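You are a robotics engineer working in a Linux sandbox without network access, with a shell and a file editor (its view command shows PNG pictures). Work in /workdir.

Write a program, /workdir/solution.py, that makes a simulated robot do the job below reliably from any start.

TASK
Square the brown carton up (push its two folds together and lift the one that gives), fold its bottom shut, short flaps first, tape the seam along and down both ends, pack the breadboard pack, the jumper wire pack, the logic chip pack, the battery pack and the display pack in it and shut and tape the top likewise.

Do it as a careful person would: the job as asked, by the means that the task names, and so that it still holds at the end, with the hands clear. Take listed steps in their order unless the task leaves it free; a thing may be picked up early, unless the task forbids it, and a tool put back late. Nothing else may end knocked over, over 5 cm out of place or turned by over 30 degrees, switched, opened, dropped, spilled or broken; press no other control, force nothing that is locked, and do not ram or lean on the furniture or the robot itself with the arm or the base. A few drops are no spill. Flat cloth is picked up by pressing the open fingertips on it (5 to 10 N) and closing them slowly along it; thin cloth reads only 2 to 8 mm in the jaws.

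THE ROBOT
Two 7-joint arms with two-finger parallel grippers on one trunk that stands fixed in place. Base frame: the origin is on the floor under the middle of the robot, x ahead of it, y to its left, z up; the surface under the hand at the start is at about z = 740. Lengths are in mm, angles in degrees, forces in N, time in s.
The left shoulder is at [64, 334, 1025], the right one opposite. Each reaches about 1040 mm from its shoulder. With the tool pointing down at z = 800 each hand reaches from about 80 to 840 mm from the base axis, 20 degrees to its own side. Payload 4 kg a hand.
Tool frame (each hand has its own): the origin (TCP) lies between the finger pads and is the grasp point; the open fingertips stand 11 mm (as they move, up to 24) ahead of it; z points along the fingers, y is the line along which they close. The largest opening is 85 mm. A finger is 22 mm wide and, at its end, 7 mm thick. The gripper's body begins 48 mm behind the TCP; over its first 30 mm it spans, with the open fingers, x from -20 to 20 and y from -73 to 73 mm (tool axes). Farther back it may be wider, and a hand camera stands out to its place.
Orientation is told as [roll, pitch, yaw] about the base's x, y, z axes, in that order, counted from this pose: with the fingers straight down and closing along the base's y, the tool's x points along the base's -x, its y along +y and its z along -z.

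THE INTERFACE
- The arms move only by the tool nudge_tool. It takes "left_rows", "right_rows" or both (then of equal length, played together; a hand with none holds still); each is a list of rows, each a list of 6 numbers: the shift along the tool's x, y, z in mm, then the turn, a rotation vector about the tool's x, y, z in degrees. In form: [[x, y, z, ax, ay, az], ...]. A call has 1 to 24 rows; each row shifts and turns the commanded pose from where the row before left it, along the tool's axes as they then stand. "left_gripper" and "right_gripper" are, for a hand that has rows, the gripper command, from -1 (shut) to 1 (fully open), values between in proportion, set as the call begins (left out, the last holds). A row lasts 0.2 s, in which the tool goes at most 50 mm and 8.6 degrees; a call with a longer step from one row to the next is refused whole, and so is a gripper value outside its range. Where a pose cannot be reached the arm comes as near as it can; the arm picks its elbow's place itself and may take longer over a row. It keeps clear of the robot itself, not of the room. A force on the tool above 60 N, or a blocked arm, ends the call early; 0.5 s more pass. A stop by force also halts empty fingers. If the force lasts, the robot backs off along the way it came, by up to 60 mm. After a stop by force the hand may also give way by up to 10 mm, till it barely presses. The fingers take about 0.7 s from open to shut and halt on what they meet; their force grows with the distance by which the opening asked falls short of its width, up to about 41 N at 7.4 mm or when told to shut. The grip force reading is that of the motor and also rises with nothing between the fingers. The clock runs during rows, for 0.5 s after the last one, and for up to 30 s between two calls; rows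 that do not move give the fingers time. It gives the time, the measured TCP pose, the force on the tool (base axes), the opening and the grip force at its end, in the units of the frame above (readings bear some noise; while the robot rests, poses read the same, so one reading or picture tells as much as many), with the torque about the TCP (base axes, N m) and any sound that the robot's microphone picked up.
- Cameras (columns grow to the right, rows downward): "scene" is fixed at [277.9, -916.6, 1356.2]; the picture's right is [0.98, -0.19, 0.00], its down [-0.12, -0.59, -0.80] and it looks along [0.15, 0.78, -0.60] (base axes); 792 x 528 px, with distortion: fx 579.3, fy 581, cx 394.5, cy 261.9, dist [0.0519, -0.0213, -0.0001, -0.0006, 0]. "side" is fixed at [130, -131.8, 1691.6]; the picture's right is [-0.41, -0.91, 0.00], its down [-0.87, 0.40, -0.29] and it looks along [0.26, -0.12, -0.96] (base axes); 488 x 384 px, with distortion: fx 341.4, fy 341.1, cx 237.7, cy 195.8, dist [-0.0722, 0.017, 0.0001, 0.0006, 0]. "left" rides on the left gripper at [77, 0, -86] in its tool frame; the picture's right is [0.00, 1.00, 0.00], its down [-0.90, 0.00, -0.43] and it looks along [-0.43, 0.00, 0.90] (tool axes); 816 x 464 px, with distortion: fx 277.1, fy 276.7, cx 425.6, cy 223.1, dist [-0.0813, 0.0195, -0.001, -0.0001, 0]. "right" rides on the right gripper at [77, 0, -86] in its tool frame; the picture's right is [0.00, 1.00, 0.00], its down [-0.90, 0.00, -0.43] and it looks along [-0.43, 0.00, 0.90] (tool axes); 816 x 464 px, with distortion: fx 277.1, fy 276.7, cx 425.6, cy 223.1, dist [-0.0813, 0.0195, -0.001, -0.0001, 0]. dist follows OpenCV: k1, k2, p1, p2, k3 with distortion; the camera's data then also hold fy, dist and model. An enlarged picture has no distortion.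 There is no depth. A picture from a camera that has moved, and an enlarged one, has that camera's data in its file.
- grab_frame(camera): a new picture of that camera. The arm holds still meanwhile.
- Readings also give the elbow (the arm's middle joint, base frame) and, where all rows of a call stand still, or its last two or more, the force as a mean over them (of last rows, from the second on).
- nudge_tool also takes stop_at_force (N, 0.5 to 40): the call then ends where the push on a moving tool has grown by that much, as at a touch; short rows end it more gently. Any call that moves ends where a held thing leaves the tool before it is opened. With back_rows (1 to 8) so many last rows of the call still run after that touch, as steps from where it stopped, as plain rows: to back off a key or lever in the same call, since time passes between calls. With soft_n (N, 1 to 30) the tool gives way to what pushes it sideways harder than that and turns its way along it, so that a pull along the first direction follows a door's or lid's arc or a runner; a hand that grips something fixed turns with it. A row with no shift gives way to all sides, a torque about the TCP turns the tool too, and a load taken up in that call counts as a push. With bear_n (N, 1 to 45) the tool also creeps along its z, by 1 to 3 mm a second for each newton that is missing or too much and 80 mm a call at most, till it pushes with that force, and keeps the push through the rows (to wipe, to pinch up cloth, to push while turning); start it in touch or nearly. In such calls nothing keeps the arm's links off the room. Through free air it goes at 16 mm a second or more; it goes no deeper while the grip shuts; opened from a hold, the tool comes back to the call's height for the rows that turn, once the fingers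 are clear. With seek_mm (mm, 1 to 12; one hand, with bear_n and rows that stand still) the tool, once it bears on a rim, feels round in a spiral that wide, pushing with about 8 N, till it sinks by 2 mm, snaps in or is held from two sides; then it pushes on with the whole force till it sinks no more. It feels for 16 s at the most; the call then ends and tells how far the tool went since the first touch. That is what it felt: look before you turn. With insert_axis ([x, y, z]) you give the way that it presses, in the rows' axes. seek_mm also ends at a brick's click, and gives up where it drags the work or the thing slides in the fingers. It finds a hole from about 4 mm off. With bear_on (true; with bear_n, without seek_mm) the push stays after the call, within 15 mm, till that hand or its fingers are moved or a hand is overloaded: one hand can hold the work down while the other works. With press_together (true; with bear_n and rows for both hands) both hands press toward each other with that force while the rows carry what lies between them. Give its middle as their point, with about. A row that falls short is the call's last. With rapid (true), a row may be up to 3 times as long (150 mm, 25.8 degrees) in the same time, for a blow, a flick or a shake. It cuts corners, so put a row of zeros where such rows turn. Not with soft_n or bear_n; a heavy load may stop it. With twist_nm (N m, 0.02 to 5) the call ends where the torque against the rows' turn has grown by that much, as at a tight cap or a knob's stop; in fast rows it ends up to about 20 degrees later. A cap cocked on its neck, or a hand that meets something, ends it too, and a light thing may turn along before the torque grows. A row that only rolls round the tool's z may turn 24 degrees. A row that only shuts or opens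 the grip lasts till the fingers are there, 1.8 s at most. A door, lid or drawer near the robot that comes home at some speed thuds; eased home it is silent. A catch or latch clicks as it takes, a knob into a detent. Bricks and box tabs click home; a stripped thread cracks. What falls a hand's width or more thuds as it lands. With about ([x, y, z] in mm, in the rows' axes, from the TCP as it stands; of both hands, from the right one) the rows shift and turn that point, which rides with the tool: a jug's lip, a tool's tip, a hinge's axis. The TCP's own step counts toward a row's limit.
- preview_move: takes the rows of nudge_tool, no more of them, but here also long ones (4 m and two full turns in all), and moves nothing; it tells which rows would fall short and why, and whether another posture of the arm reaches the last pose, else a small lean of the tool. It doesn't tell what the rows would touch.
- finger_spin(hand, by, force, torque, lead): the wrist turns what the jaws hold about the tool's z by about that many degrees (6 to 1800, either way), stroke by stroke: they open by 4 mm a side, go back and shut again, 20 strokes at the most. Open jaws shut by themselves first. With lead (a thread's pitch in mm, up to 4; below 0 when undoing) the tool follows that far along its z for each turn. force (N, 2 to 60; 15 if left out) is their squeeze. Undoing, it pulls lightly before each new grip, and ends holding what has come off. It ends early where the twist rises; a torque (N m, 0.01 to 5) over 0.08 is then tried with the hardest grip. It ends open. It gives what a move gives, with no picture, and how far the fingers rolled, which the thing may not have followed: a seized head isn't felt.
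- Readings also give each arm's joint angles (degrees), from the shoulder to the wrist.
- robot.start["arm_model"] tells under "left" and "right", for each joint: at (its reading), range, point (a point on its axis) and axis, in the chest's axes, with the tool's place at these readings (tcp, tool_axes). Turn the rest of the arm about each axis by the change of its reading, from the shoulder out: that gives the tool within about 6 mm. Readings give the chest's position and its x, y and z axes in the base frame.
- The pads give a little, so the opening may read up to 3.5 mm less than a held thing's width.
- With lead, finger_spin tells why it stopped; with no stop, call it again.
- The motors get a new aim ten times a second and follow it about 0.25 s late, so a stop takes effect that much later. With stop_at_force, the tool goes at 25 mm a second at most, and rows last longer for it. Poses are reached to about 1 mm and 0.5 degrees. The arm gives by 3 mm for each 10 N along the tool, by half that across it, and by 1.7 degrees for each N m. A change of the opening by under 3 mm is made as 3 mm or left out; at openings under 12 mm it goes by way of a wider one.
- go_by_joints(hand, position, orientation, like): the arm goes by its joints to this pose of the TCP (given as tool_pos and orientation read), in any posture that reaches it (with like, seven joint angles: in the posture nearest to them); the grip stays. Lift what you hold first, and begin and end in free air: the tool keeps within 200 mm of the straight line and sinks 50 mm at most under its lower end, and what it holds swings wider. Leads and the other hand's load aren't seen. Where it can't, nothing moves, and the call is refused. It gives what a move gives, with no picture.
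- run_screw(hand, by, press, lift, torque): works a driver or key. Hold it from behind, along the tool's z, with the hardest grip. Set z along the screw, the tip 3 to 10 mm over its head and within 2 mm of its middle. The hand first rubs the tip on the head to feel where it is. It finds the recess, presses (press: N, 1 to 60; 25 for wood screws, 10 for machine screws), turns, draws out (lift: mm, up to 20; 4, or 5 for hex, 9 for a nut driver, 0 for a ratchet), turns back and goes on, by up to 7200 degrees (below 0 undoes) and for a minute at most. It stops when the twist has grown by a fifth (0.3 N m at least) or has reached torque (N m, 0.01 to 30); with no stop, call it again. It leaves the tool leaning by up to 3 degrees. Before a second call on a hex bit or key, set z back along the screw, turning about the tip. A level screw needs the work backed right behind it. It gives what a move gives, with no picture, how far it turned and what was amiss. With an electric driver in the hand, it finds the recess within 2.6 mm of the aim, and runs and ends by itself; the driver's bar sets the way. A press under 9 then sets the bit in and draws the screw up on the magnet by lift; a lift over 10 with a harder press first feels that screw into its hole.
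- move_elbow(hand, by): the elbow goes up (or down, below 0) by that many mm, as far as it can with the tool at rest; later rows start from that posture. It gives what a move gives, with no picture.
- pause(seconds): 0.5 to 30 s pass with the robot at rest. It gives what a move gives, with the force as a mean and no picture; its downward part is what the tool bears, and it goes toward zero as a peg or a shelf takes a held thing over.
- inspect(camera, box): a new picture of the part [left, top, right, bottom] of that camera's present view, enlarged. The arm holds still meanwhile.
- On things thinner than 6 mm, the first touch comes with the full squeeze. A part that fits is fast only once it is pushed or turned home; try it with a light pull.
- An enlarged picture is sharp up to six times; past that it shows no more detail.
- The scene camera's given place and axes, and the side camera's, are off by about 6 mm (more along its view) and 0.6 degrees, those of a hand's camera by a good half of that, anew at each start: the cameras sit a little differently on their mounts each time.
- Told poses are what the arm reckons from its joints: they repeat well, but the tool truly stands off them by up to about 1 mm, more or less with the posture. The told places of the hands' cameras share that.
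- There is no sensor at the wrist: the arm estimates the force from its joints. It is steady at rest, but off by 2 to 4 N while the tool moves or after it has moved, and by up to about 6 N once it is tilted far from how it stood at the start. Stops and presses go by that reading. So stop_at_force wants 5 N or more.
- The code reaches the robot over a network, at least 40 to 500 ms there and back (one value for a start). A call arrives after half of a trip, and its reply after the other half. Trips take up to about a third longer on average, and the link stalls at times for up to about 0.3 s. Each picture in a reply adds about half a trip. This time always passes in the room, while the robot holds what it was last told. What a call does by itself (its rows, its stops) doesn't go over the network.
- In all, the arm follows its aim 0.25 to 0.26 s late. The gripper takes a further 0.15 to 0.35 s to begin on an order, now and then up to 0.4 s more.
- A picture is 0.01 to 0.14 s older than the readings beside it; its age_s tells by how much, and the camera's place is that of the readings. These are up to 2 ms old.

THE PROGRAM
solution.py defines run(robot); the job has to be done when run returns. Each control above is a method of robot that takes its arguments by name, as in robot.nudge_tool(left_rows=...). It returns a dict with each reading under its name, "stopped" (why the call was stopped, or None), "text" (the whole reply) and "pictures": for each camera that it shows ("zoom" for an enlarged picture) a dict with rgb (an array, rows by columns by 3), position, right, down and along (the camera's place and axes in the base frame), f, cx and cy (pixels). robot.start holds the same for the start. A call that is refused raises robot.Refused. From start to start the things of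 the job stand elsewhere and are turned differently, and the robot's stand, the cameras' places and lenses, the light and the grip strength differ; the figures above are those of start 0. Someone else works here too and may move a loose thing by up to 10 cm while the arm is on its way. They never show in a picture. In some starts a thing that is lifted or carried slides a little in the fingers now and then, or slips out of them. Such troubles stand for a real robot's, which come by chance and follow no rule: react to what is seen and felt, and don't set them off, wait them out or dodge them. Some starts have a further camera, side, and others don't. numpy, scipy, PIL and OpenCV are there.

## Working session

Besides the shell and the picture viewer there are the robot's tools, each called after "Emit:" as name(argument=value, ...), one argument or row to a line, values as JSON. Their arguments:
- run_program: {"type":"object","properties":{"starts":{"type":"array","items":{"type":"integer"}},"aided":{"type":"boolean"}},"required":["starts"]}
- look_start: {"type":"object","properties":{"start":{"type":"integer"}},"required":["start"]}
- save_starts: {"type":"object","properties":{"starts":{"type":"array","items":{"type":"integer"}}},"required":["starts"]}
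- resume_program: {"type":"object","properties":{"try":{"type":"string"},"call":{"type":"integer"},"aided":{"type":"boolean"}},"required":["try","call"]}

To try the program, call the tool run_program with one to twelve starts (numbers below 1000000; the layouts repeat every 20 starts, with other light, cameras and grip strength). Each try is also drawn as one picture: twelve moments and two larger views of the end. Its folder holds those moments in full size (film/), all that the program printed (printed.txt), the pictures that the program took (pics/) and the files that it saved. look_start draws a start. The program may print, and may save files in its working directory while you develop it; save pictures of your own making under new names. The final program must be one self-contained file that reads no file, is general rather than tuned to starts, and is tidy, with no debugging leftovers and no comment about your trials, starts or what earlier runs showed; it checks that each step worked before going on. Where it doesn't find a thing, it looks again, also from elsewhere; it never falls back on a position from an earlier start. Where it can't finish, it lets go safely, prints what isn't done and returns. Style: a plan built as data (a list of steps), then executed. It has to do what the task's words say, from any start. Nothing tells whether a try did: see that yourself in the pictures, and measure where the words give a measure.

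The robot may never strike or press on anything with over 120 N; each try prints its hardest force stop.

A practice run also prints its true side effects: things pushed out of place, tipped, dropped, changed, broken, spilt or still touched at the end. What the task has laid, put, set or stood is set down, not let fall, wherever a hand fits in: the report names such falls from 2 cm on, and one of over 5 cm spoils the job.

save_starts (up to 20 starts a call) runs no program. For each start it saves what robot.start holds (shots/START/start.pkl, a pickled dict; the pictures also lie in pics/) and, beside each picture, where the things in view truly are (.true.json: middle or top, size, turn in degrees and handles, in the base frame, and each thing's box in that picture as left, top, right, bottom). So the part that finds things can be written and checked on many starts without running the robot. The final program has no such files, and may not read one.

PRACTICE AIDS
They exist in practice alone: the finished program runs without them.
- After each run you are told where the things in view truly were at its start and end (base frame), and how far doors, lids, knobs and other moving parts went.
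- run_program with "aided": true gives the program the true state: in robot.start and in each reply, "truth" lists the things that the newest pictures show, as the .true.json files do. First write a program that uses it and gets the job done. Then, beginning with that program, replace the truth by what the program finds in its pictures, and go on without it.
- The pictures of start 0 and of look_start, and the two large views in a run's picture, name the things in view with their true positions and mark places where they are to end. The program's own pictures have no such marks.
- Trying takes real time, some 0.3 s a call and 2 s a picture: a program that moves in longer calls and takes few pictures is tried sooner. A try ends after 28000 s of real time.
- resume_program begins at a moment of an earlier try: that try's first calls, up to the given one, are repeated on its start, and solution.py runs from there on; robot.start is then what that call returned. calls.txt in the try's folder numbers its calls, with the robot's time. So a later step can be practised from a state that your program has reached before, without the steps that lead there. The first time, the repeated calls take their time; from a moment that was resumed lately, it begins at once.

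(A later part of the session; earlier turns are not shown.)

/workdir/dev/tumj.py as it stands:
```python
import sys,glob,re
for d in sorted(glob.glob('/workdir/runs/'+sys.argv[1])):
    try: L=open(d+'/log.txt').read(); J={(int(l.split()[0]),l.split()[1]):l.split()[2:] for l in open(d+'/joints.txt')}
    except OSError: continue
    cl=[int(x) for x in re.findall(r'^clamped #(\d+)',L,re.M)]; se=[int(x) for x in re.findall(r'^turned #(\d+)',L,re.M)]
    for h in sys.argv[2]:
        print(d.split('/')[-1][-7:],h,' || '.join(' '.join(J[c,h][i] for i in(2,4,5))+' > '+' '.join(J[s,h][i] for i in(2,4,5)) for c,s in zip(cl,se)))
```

```bash
cd /workdir; grep -A32 "== 17" runs/062_start114/log.txt | cut -c1-200; echo; grep -A45 "== 5" runs/062_start127/log.txt | cut -c1-200; grep -c leant runs/062*/log.txt | grep -v :0; python3 dev/tumj.py '062*' l | cut -c1-170
```

```text
== 17 put the tape gun down (after call 380, t708)
  TXT#381 heard: thud
  TXT#381 stopped in row 2 (right hand): the held thing left the tool; the commanded pose is now the measured one
TROUBLE the right hand lost what it held ['put_gun_back:1583', 'put_gun_down:1576', 'lay_gun:1546', 'move:265', 'check_holds:286']
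trouble #381 t709 |l d(0.0,0.0,0.0) F(-0,-0,1) w85 |r d(0.0,0.0,0.0) F(1,2,2) w0 |  [-1.5, 56.9, -73.4, 88.2, 59.5, 52.2, -9.4] [-63.9, 10.2, -2.2, 122.0, -45.4, 44.2, 99.7]
  gun #386 None
  gun #388 None
  gun #390 None
  gun #393 None
TROUBLE the tape gun was not found ['put_gun_back:1585', 'look_at_gun:1056']
trouble #393 t720 |l d(-0.5,0.9,-0.1) F(-1,-2,1) w85 |r d(0.1,-0.2,0.2) F(0,1,0) w30 |  [-3.6, 51.4, -79.7, 82.2, 52.2, 61.8, -4.2] [-45.5, 15.9, 1.4, 103.4, -15.0, 51.0, 55.4]
  gun #398 None
  gun #400 None
  gun #402 None
  gun #405 None
TROUBLE the tape gun was not found ['put_gun_back:1585', 'look_at_gun:1056']
trouble #405 t729 |l d(-0.0,-0.1,-0.2) F(-0,-1,2) w85 |r d(-0.8,-0.4,-0.2) F(2,1,0) w36 |  [-5.5, 51.1, -80.7, 84.1, 52.2, 61.4, -4.5] [-44.6, 15.9, 2.4, 103.4, -15.1, 51.3, 55.1]
  gun #410 None
  gun #412 None
  gun #414 None
  gun #417 None
TROUBLE the tape gun was not found ['put_gun_back:1585', 'look_at_gun:1056']
trouble #417 t738 |l d(0.3,0.2,-0.1) F(-0,-0,2) w85 |r d(0.1,-0.1,0.8) F(0,1,-1) w42 |  [-7.2, 50.3, -80.8, 85.7, 51.2, 60.6, -4.0] [-45.3, 15.9, 0.9, 103.1, -13.8, 51.2, 53.7]
  gun #422 None
  gun #424 None
  gun #426 None
  gun #429 None
TROUBLE the tape gun was not found ['put_gun_back:1585', 'look_at_gun:1056']
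trouble #429 t748 |l d(-0.4,-0.2,0.2) F(-0,1,2) w85 |r d(0.5,0.3,1.1) F(2,1,0) w48 |  [-9.0, 49.9, -81.9, 87.4, 51.2, 60.3, -4.2] [-44.3, 15.8, 2.2, 103.2, -14.3, 51.1, 54.1]
  gun #434 None
  gun #436 None
  gun #438 None
  gun #441 None

== 5 tape the bottom (after call 120, t243)
  gun #122 (432.6,-715.3) -1
  gun #124 (432.5,-714.8) -1
gun #129 t261 |l d(-0.1,0.5,-0.1) F(2,1,3) w85 |r d(0.1,-1.0,-0.7) F(1,-2,-6) w22 M0.02 R(517.2,-113.2,58.8) | 
  TXT#130 stopped (right hand): the held thing left the tool; the commanded pose is now the measured one
  grip #131 None
TROUBLE the tape gun has turned in the fingers ['tape_seam:1604', 'check_grip:1533']
trouble #131 t263 |l d(-0.3,0.5,0.1) F(1,-0,2) w85 |r d(0.0,0.0,0.0) F(1,-1,-2) w0 M0.21 R(538.7,-78.7,63.1) |  [48.7, 27.7, -16.9, 67.2, 5.2, 61.1, 6.5] [-63.1, 26.0, 0.3, 96.6, -39.2, 48.4, 87.3]
  carton #138 0 of 0.90/0.94 at (383.6,-274.0) yaw -56.7 moved (-0.2,-0.3) skew -1.5 flaps [50. 51. 88. 88.]
  gun #141 None
  gun #143 None
  gun #145 None
  gun #147 None
TROUBLE the tape gun was not found ['tape_seam:1602', 'take_gun:1507', 'look_at_gun:1056']
trouble #147 t278 |l d(0.0,-0.3,-0.3) F(2,1,2) w85 |r d(0.9,0.1,-0.9) F(-0,0,-2) w50 |  [48.8, 27.1, -17.0, 68.6, 5.2, 60.3, 6.2] [-50.0, 32.8, 10.9, 76.6, -20.5, 64.7, 66.9]
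  carton #154 0 of 0.92/0.95 at (383.8,-274.1) yaw -56.7 moved (0.2,-0.1) skew -1.5 flaps [50. 51. 88. 88.]
  gun #157 None
  gun #159 None
  gun #161 None
  gun #163 None
TROUBLE the tape gun was not found ['tape_seam:1602', 'take_gun:1507', 'look_at_gun:1056']
trouble #163 t293 |l d(-0.1,0.0,0.2) F(1,1,3) w85 |r d(-0.2,0.1,0.2) F(-2,0,-2) w50 |  [48.6, 27.4, -17.1, 68.0, 4.8, 60.9, 6.3] [-51.5, 32.4, 8.2, 77.1, -19.0, 64.0, 65.3]
  carton #170 0 of 0.90/0.94 at (384.1,-274.2) yaw -56.7 moved (0.3,-0.1) skew -1.5 flaps [50. 51. 88. 88.]
  gun #173 None
  gun #175 None
  gun #177 None
  gun #179 None
TROUBLE the tape gun was not found ['tape_seam:1602', 'take_gun:1507', 'look_at_gun:1056']
trouble #179 t310 |l d(0.2,-0.0,-0.2) F(2,1,1) w85 |r d(-0.4,-0.7,1.4) F(-1,-0,-5) w50 |  [48.6, 27.5, -17.1, 67.9, 4.8, 61.0, 6.3] [-52.1, 32.2, 7.9, 77.3, -19.3, 63.8, 66.0]
  carton #186 0 of 0.90/0.95 at (384.1,-274.2) yaw -56.7 moved (0.0,-0.0) skew -1.5 flaps [50. 51. 88. 88.]
  gun #189 None
  gun #191 None
  gun #193 None
  gun #195 None
TROUBLE the tape gun was not found ['tape_seam:1602', 'take_gun:1507', 'look_at_gun:1056']
trouble #195 t326 |l d(0.0,0.3,0.2) F(1,0,1) w85 |r d(0.7,1.1,-1.4) F(-0,-1,-1) w50 |  [48.8, 27.2, -17.0, 68.3, 5.2, 60.5, 6.2] [-51.7, 32.6, 7.7, 76.9, -18.7, 63.9, 65.2]
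  gun #200 None
  gun #202 None
  gun #204 None
  gun #206 None
tart110 l -58 -11 -54 > -46 -28 76 || -52 -54 -81 > -51 -26 67 || -63 -13 -21 > -44 -38 61
tart111 l -8 40 -32 > -97 22 91 || -58 -31 -61 > -39 -34 87 || -60 -15 -4 > -39 -37 77
tart112 l -60 -23 -11 > -33 -39 86 || -54 -43 -75 > -46 -30 75 || -63 -16 -17 > -40 -39 67
tart113 l -73 -33 -32 > -26 -45 89 || -53 -43 -75 > -46 -30 76 || -63 -15 -15 > -40 -39 67
tart114 l -64 -28 -12 > -30 -43 82 || -51 -54 -81 > -52 -25 67 || -63 -11 -21 > -44 -37 61
tart115 l -62 -29 -7 > -30 -41 87 || -54 -43 -75 > -46 -30 76 || -63 -15 -17 > -40 -39 68
tart116 l -58 -12 -44 > -44 -31 77 || -51 -55 -81 > -51 -25 68 || -62 -9 -24 > -46 -35 60
tart117 l -58 -14 -60 > -46 -29 76 || -51 -55 -82 > -52 -25 67 || -63 -12 -19 > -43 -38 61
tart118 l -53 -3 -41 > -51 -23 74 || -51 -54 -82 > -52 -25 68 || -63 -12 -22 > -44 -37 61
tart119 l -60 -25 -6 > -33 -40 80 || -51 -55 -81 > -51 -26 67 || -63 -11 -22 > -44 -37 61
tart124 l -63 -22 -40 > -34 -41 80 || -52 -46 -74 > -48 -31 68 || -59 -7 -19 > -49 -33 58
tart127 l -60 -18 -44 > -39 -37 78
```

```bash
cd /workdir && sed -n '/--- the tape gun/,$p' src/d_job.py | head -150; sed -n '/^def gun_on_table/,/^def tape_share/p' src/c_eyes.py; grep -n "GUN\|ROLLER\|HUB\|def gun_grip" -A0 src/b_model.py; sed -n '/^def gun_grip/,/^$/p' src/b_model.py
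```

```text
    # ------------------------------------------------------------ the tape gun

    def take_gun(self, lean=GUN_LEAN, lift=200):
        arms, grip = self.arms, gun_grip(lean)
        if arms.holding['right']:
            return
        arms.go(right=over_gun(self.gun), rw=50)
        self.look_at_gun()
        for attempt in range(3):
            arms.go(right=raised(self.gun @ grip, 60))
            closer = self.eyes.gun(self.gun)
            self.gun = self.gun if closer is None else closer
            if arms.is_near('right', raised(self.gun @ grip, 60)):
                break
        if self.gun_home is None:
            self.gun_home = self.gun
        arms.move(right=raised(self.gun @ grip, 35), step=20)
        if arms.move(right=self.gun @ grip, step=6, stop_at_force=12):
            raise Trouble('the fingers did not get down beside the handle')
        arms.move(rw=0, wait=5)
        if not 17 < arms.opening('right') < 27:
            raise Trouble('the fingers did not close on the handle')
        arms.holding['right'], self.grip = 22, grip
        arms.move(right=raised(self.gun @ grip, 30), step=12)
        arms.move(right=raised(self.gun @ grip, lift), step=30)
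        dev.note('gun')  #dev

    def check_grip(self):
        """Measure how the gun sits in the fingers."""
        grip = self.eyes.grip(self.grip)
        if grip is not None:
            self.grip = grip
        if grip is None or grip_lean(grip) > GUN_LEAN + 14:
            raise Trouble('the tape gun has turned in the fingers')

    def lay_gun(self, where):
        """Lower the gun till it touches. If it hangs nose down, let it down the rest of the way round its nose."""
        arms = self.arms

        def sag():
            return max(grip_lean(self.grip) - handle_lean(where) - 8, 0)

        def propped(angle):
            return where @ nodded(NOSE_AT, angle) @ nodded(HANDLE_AT, sag() - angle) @ self.grip

        height = max(40, arms.aimed['right'][2, 3] - where[2, 3])
        arms.move(right=[raised(propped(0), height), raised(propped(0), min(height, 200))])
        grip = self.eyes.grip(self.grip)
        if grip is not None:
            self.grip = grip
            arms.move(right=[raised(propped(sag()), rise) for rise in (40, 20)], step=30)
        arms.move(right=raised(propped(0), -8), step=4, stop_at_force=7)
        left_over = arms.pose('right')[2, 3] - propped(0)[2, 3]
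        dev.note('laid', f1([left_over, sag()]))  #dev
        if left_over > 10:
            angle = np.degrees(np.arcsin(min(left_over / 185, 1)))
            arms.move(right=[raised(arms.aimed['right'], 10), raised(propped(angle), 10)], step=20)
            arms.move(right=[propped(a) for a in np.linspace(angle, -3, 8)], step=5, stop_at_force=15)
            dev.note('eased', f1([arms.pose('right')[2, 3] - propped(0)[2, 3]]))  #dev
        arms.holding['right'], self.gun = 0, where
        arms.move(rw=50, wait=4)
        arms.move(right=[raised(arms.aimed['right'], 60), over_gun(where)], step=35)
        self.look_at_gun()

    def gun_lies_at(self, where):
        off = step_between(where, self.gun)
        return not self.arms.holding['right'] and norm(off[:3]) < 20 and norm(off[3:]) < 12

    def move_gun(self, where):
        self.take_gun(min(handle_lean(self.gun), handle_lean(where)), 40)
        self.lay_gun(where)
        self.gun_rest = where

    def put_gun_down(self):
        rest = self.gun_home if self.gun_rest is None else self.gun_rest
        if self.arms.holding['right']:
            self.lay_gun(rest)
        else:
            self.look_at_gun()
        self.see_gun_to(rest)

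    def put_gun_back(self):
        if self.arms.holding['right']:
            self.put_gun_down()
        elif self.gun_home is not None:
            self.look_at_gun()
        self.see_gun_to(self.gun_home)

    def see_gun_to(self, where):
        if where is not None and not self.gun_lies_at(where):
            self.move_gun(where)
            if not self.gun_lies_at(where):
                raise Trouble('the tape gun does not lie in its place')

    def tape_seam(self):
        """Roll the tape up the far end, along the seam and down the near end, while the left hand holds."""
        arms = self.arms
        if arms.holding['right']:
            self.put_gun_down()
        self.look_at_carton()
        if not self.is_placed(taping_yaw(self.place)):
            self.tumble(0, taping_yaw(self.place) + 90, turn=0)
        self.take_gun()
        arms.fly('right', T([40, 0, 0]) @ raised(self.gun @ self.grip, 200))
        self.check_grip()
        top = self.look_at_carton()
        if not self.is_placed(taping_yaw(self.place), 1.5):
            raise Trouble('the carton is not at the work place')

        def straddle(height):
            axes = attitude(36, 36, 216)
            return top @ tips_at(np.array([3, -45, height]) + FINGER * axes[:, 0], axes, OPEN)

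        def anchor(height, x=-58):
            axes = attitude(0, 45, 180)
            return top @ tips_at(np.array([x, 0, height]) + FINGER * axes[:, 0], axes, OPEN)

        def roll(*stages, **options):
            arms.move(right=[top @ gun_upright(*stage) @ self.grip for stage in stages], **options)

        def beside(u):
            return top @ T([150, 0, 60], Ry(-35)) @ gun_upright(u, 0, -25) @ self.grip

        def against_end(free, depth):
            """Where the roller, which was sent to u = free, has to be sent to press on the end wall there."""
            lag = at(inv(top) @ arms.pose('right') @ inv(self.grip), ROLLER_AT)[1] - free
            return np.sign(free) * (end - depth) - lag

        end = LENGTH + CARD + ROLLER
        arms.move(left=straddle(70))
        self.check_unmoved()
        arms.move(left=[straddle(45), straddle(-12)], step=12)
        arms.keep_pressing('left')
        dev.note('straddle')  #dev
        arms.move(right=beside(110))
        roll((end + 10, 30, -5), (end + 12, 5, -3))
        self.check_grip()
        arms.sounds.clear()
        roll((end + 8, -TAB, 1), step=25)
        dev.note('free')  #dev
        far = against_end(end + 8, 11)
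        roll((far, -TAB, 1), step=5, wait=1)
        dev.note('wall')  #dev
        roll((far, -8, 1), step=8)
        dev.note('up')  #dev
        roll((end - 8, 4, 1), (end - 11, 10, 0), (end - 20, 9.5, 0), (end - 30, 7, 0), step=4)
        dev.note('corner')  #dev
        roll((37, 6, -5), step=10)
        dev.note('half')  #dev
        if not any('rip' in sound for sound in arms.sounds):
def gun_on_table(view):
    """The pose of the gun as it lies, from its red hub and handle."""
    level = TABLE + GUN_SIZE[2] / 2
    patches = red_patches(view)[:8]
    for patch in patches:
        middle = view.on_level(patch, level + HUB_AT[2])[:, :2]
        if not 1.6 * HUB < np.ptp(middle, axis=0).max() < 2.4 * HUB:
            continue
        ring = dark_ring(view, patch)
        if len(ring) < 15:
            continue
        fit = least_squares(lambda xy: off_hub(view, ring, T(np.r_[xy - HUB_AT[:2], level])), middle.mean(0),
                            loss='soft_l1', f_scale=0.5)
        if np.percentile(abs(fit.fun), 70) > 1.8:
            continue
        for other in patches:
            centre, size, _ = cv2.minAreaRect(view.on_level(other, level)[:, :2].astype(np.float32))
            ahead = fit.x - centre
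            if other is not patch and 60 < max(size) < 160 and min(size) < 50 and 85 < norm(ahead) < 160:
                axes = Rz(heading(ahead) - np.degrees(np.arcsin((HUB_AT[1] - HANDLE_AT[1]) / norm(ahead))))
                return T(np.r_[fit.x - (axes @ HUB_AT)[:2], level], axes)
    return None


def gun_in_hand(view, tool, grip):
    """The tool's pose in the gun's frame, from the hub as the holding hand's camera sees it."""
    def slid(numbers):
        return T(HANDLE_AT + numbers[:3], Ry(numbers[3]) @ Rx(numbers[4])) @ T(-HANDLE_AT)

    gun, steady = tool @ inv(grip), np.array([0.01, 0.05, 0.02, 0.01, 0.05])
    expected = view.pixels(at(gun, HUB_AT))[0]
    for patch in red_patches(view)[:3]:
        if norm(patch.mean(0) - expected) < 110 and np.ptp(patch[:, 0]) > 110:
            ring = dark_ring(view, patch)
            if len(ring) > 50:
                fit = least_squares(lambda numbers: np.r_[off_hub(view, ring, gun @ slid(numbers)), numbers * steady],
                                    np.zeros(5), loss='soft_l1', f_scale=0.2)
                if np.percentile(abs(fit.fun), 70) < 0.4 and (abs(fit.x) < [25, 6, 25, 18, 8]).all():
                    return inv(slid(fit.x * [1, 1, 1, 1, 0])) @ grip
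    return None


def along_edges(corners, count):
    """Points on the edges of four-cornered faces, and the edges' directions there."""
    ways = np.roll(corners, -1, 1) - corners
    shares = (np.arange(count)[:, None] + 0.5) / count
    return corners[:, :, None] + ways[:, :, None] * shares, np.repeat(ways[:, :, None], count, 2)


def silhouette(view, corners, scale):
    """A picture, at this scale, of where these faces are seen."""
    image = np.zeros((view.size[::-1] * scale).astype(int), np.uint8)
    rims = np.linspace(corners, np.roll(corners, -1, 1), 4, endpoint=False, axis=2)
    for rim in view.pixels(rims).reshape(len(corners), -1, 2):
        cv2.fillPoly(image, [np.round(((np.clip(rim, -999, 1999) + 0.5) * scale - 0.5) * 16).astype(np.int32)], 1, shift=4)
    return image


def place_roughly(view, mask, corners_at, height, yaws, reach):
    """The shift and the turn at which a model covers most of a mask and least of what lies round it."""
    scale, numbers = 0.25, np.zeros(3)
    small = cv2.resize(((mask - 0.4) * view.clear).astype(np.float32), None, fx=scale, fy=scale, interpolation=cv2.INTER_AREA)
    for reach, turns in ((reach, yaws), (30, (-6, -3, 0, 3, 6)), (10, (-2, 0, 2))):
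        middle = np.r_[corners_at(numbers)[..., :2].mean((0, 1)), height]
        pixel = view.pixels(middle)[0]
        pad = int(reach * scale * view.lens[0, 0] / norm(middle - view.pose[:3, 3])) + 1
        wide, tried = np.pad(small, pad), []
        for turn in turns:
            inner = silhouette(view, corners_at(numbers + [0, 0, turn]), scale)
            shape = 2. * inner - cv2.dilate(inner, np.ones((7, 7), np.uint8))
            _, score, _, where = cv2.minMaxLoc(cv2.matchTemplate(wide, shape.astype(np.float32), cv2.TM_CCORR))
            tried.append((score - 0.2 * abs(numbers[2] + turn), turn, where))
        _, turn, where = max(tried)
        numbers += np.r_[(view.on_level(pixel + (np.array(where) - pad) / scale, height)[0] - middle)[:2], turn]
    return numbers


def fit_silhouette(view, image, corners_at, start, spread, reaches, least):
    """Fit a model's numbers so that its silhouette lies on the image's falling edges."""
    numbers = np.array(start, float)
    for reach in reaches:
        corners = corners_at(numbers)
        points, ways = (part.reshape(-1, 3) for part in along_edges(corners, 20))
        rays, pixels = points - view.pose[:3, 3], view.pixels(points)
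        out = np.cross(ways, rays)
        out *= (norm(rays, axis=1) / np.maximum(norm(out, axis=1), 1e-9) / view.lens[0, 0])[:, None]
        covered = silhouette(view, corners, 2)
        left, right = (view.sample(covered, 2 * np.array([view.pixels(points + side * k * out) for k in (1, 2.5)]) + 0.5)
                       for side in (1, -1))
        rim = np.flatnonzero((abs(left.sum(0, int) - right.sum(0, int)) == 2) & view.inside(pixels))
        rim = rim[np.unique(pixels[rim] // 4, axis=0, return_index=True)[1]]
        if len(rim) < 20:
            return numbers, 0.
        beyond = (out * np.where(left[0], -1, 1)[:, None])[rim]

        def outline(trial):
            found = along_edges(corners_at(trial), 20)[0].reshape(-1, 3)[rim]
            return found, found + beyond

        numbers, share = fit_outline(view, image, outline, numbers, (reach,), least, spread, start)
    dev_rim[0] = outline(numbers)[0]  #dev
    return numbers, share


def carton_in(view, guess, reach=130, yaws=range(-30, 31, 6)):
    """The carton as the picture shows it, the share of its outline that fits, and how well it covers the card."""
    mask = card_mask(view)
    red, green, blue = np.moveaxis(view.smooth, 2, 0)
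    warmth = 2 * red - green - blue
    rough = place_roughly(view, mask, lambda numbers: guess.varied(np.r_[numbers, np.zeros(5)]).corners(),
                          (guess.highest() + guess.frame[2, 3]) / 2, yaws, reach)
    skew = 10 if guess.frame[2, 0] > 0.9 and guess.skew > -80 else 0.7 if guess.frame[2, 2] > 0.9 else 0.05
    spread = np.r_[30, 30, 10, skew, np.where(abs(guess.flaps - 45) < 38, 2, 0.1)]
    least = 0.1 * np.median(warmth[mask]) if mask.any() else 5
    fits = [fit_silhouette(view, warmth, lambda numbers: guess.varied(numbers).corners(), start, spread, (10, 6, 4, 3), least)
            for start in (np.r_[rough, np.zeros(5)], np.zeros(8))]
    numbers, share = max(fits, key=lambda fit: fit[1])
    found = guess.varied(numbers)
    inner = silhouette(view, found.corners(), 1)
    near = (cv2.dilate(inner, np.ones((31, 31), np.uint8)) & view.clear) > 0
    return found, share, (mask & near & (inner > 0)).sum() / max(((mask | (inner > 0)) & near).sum(), 1)


def table_edges(views):
    """The x of the mat's front edge and the y of its right edge."""
    fronts, rights = [], []
    for view in views:
        image, seen, places = view.from_above([500, -450, TABLE], 500, 4)
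        mat = cv2.morphologyEx((mat_mask(image) & seen).astype(np.uint8), cv2.MORPH_OPEN, np.ones((3, 3), np.uint8)) > 0
        for edges, axis in ((fronts, 0), (rights, 1)):
            for cells, lit, where in zip(*(np.moveaxis(part, axis, 1) for part in (mat, seen, places))):
                first = cells.argmax()
                if cells.sum() > 15 and first > 5 and lit[first - 5]:
                    edges.append(where[first, axis])
    return [np.percentile(edges, 20) if len(edges) > 10 else None for edges in (fronts, rights)]


def tray_in(view, front):
    """The pose of the black tray."""
    image, seen, places = view.from_above([front + 250, 60, TABLE + 8], 330, 2)
    _, saturation, value = colours(image)
    mat = np.median(value[mat_mask(image) & seen]) if (mat_mask(image) & seen).any() else 0.5
    dark = seen & (places[..., 0] > front - 8) & (value < 0.75 * mat) & ~tinted(image, (90, 250), 0.17) & (saturation < 0.45)
    dark = cv2.morphologyEx(dark.astype(np.uint8), cv2.MORPH_OPEN, np.ones((2, 2), np.uint8))
    for patch in cv2.findContours(dark, cv2.RETR_EXTERNAL, cv2.CHAIN_APPROX_SIMPLE)[0]:
        centre, size, turn = cv2.minAreaRect(places[patch[:, 0, 1], patch[:, 0, 0], :2].astype(np.float32))
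        if (abs(np.sort(size)[::-1] - TRAY[:2]) < 30).all():
            return T([*centre, TABLE + TRAY[2] / 2], Rz(turn + 90 * (size[1] > size[0])))
    return None


def pack_in(view, pack, near, reach):
    """The pose of a pack that lies level near a point: roughly by its colours, then by the edges of its top and label."""
    length, width, height = pack.size
    image, seen, places = view.from_above(near + UP * height / 2, reach + 60, 2)
    _, saturation, value = colours(image)
    signal = seen * (tinted(image, pack.hues, 0.36).astype(np.float32) - ((saturation < 0.3) & (value > 0.45)))
    cells, tried = np.moveaxis(np.mgrid[-60:61:2, -60:61:2], 0, 2), []
    for yaw in range(0, 360, 6):
        x, y = np.moveaxis(cells @ Rz(yaw)[:2, :2], 2, 0)
        inside = (abs(x) < length / 2) & (abs(y) < width / 2)
        label = (abs(x - LABEL_AT) < LABEL / 2) & (abs(y) < width / 2 - 3)
        barcode = (abs(x + length / 2 - 9) < 4) & (abs(y) < width / 2 - 8)
        ring = (abs(x) < length / 2 + 7) & (abs(y) < width / 2 + 7) & ~inside
        pattern = sum(weight * part / part.sum() for weight, part in (
            (0.7, inside & ~label & ~barcode), (-0.4, label), (-0.1, barcode), (-0.3, ring)))
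        score = cv2.matchTemplate(signal, pattern.astype(np.float32), cv2.TM_CCORR)
        tried.append((score.max(), yaw, np.unravel_index(score.argmax(), score.shape)))
    score, yaw, (row, column) = max(tried)
    dev_rim[1:] = [score]  #dev

    def lying(numbers):
        return T([*numbers[:2], near[2]], Rz(numbers[2]))

    faces = np.array([box(T(), pack.size)[-1], box(T([LABEL_AT, 0, 0]), (LABEL, width - 7, height))[-1, ::-1]])
    points, ways = (part.reshape(-1, 3) for part in along_edges(faces, 14))
    beyond = points + 0.3 * np.cross(ways, UP) / norm(ways, axis=1, keepdims=True)
    grain = view.lens[0, 0] / norm(near - view.pose[:3, 3])
    numbers, share = fit_outline(view, np.ptp(view.smooth, axis=2), lambda trial: at(lying(trial), [points, beyond]),
                                 [*places[row + 30, column + 30, :2], yaw], (int(2 + 3 * grain), 4, 3), 4, 10)
    dev_rim[0], dev_rim[2:] = at(lying(numbers), points), [share]  #dev
    return lying(numbers) if min(score, share) > 0.45 else None


def tape_share(view, top, end):
10:ROLLER = 12.0                       # radius of the tape gun's roller
11:ROLLER_AT = np.array([141.5, -51., 0.])
--
14:HUB, HUB_AT = 36.7, np.array([35.5, 8.7, 24.5])      # radius and middle of the red disc in the roll
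15:GUN_SIZE = np.array([307., 125., 58.])      # as it lies on its side
16:GUN_LEAN = 32                       # how far back the hand leans when it takes the gun for taping
--
105:def gun_grip(lean):
--
121:    return T([0, u, z], Ry(-tilt) @ Rx(-lean) @ Ry(90)) @ T(-ROLLER_AT)
def gun_grip(lean):
    """The tool's pose in the gun's frame (x to the nose, z up as it lies) when it takes the handle."""
    return T(HANDLE_AT, attitude(0, lean, 180))
```

```bash
cd /workdir && wc -l src/*.py && ls runs/062_start114 runs/062_start127
```

```text
  317 src/a_base.py
  123 src/b_model.py
  255 src/c_eyes.py
   89 src/c_real.py
   25 src/c_truth.py
  137 src/c_view.py
  785 src/d_job.py
   26 src/e_run.py
   88 src/z_dev.py
 1845 total
runs/062_start114:
calls.txt
film
film.png
joints.txt
log.txt
pics
printed.txt
seen.pkl
solution.py
state_0.pkl
state_1.pkl
state_10.pkl
state_11.pkl
state_12.pkl
state_13.pkl
state_14.pkl
state_15.pkl
state_16.pkl
state_17.pkl
state_2.pkl
state_3.pkl
state_4.pkl
state_5.pkl
state_6.pkl
state_7.pkl
state_8.pkl
state_9.pkl

runs/062_start127:
calls.txt
film
film.png
joints.txt
log.txt
pics
printed.txt
seen.pkl
solution.py
state_0.pkl
state_1.pkl
state_2.pkl
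state_3.pkl
state_4.pkl
state_5.pkl
```

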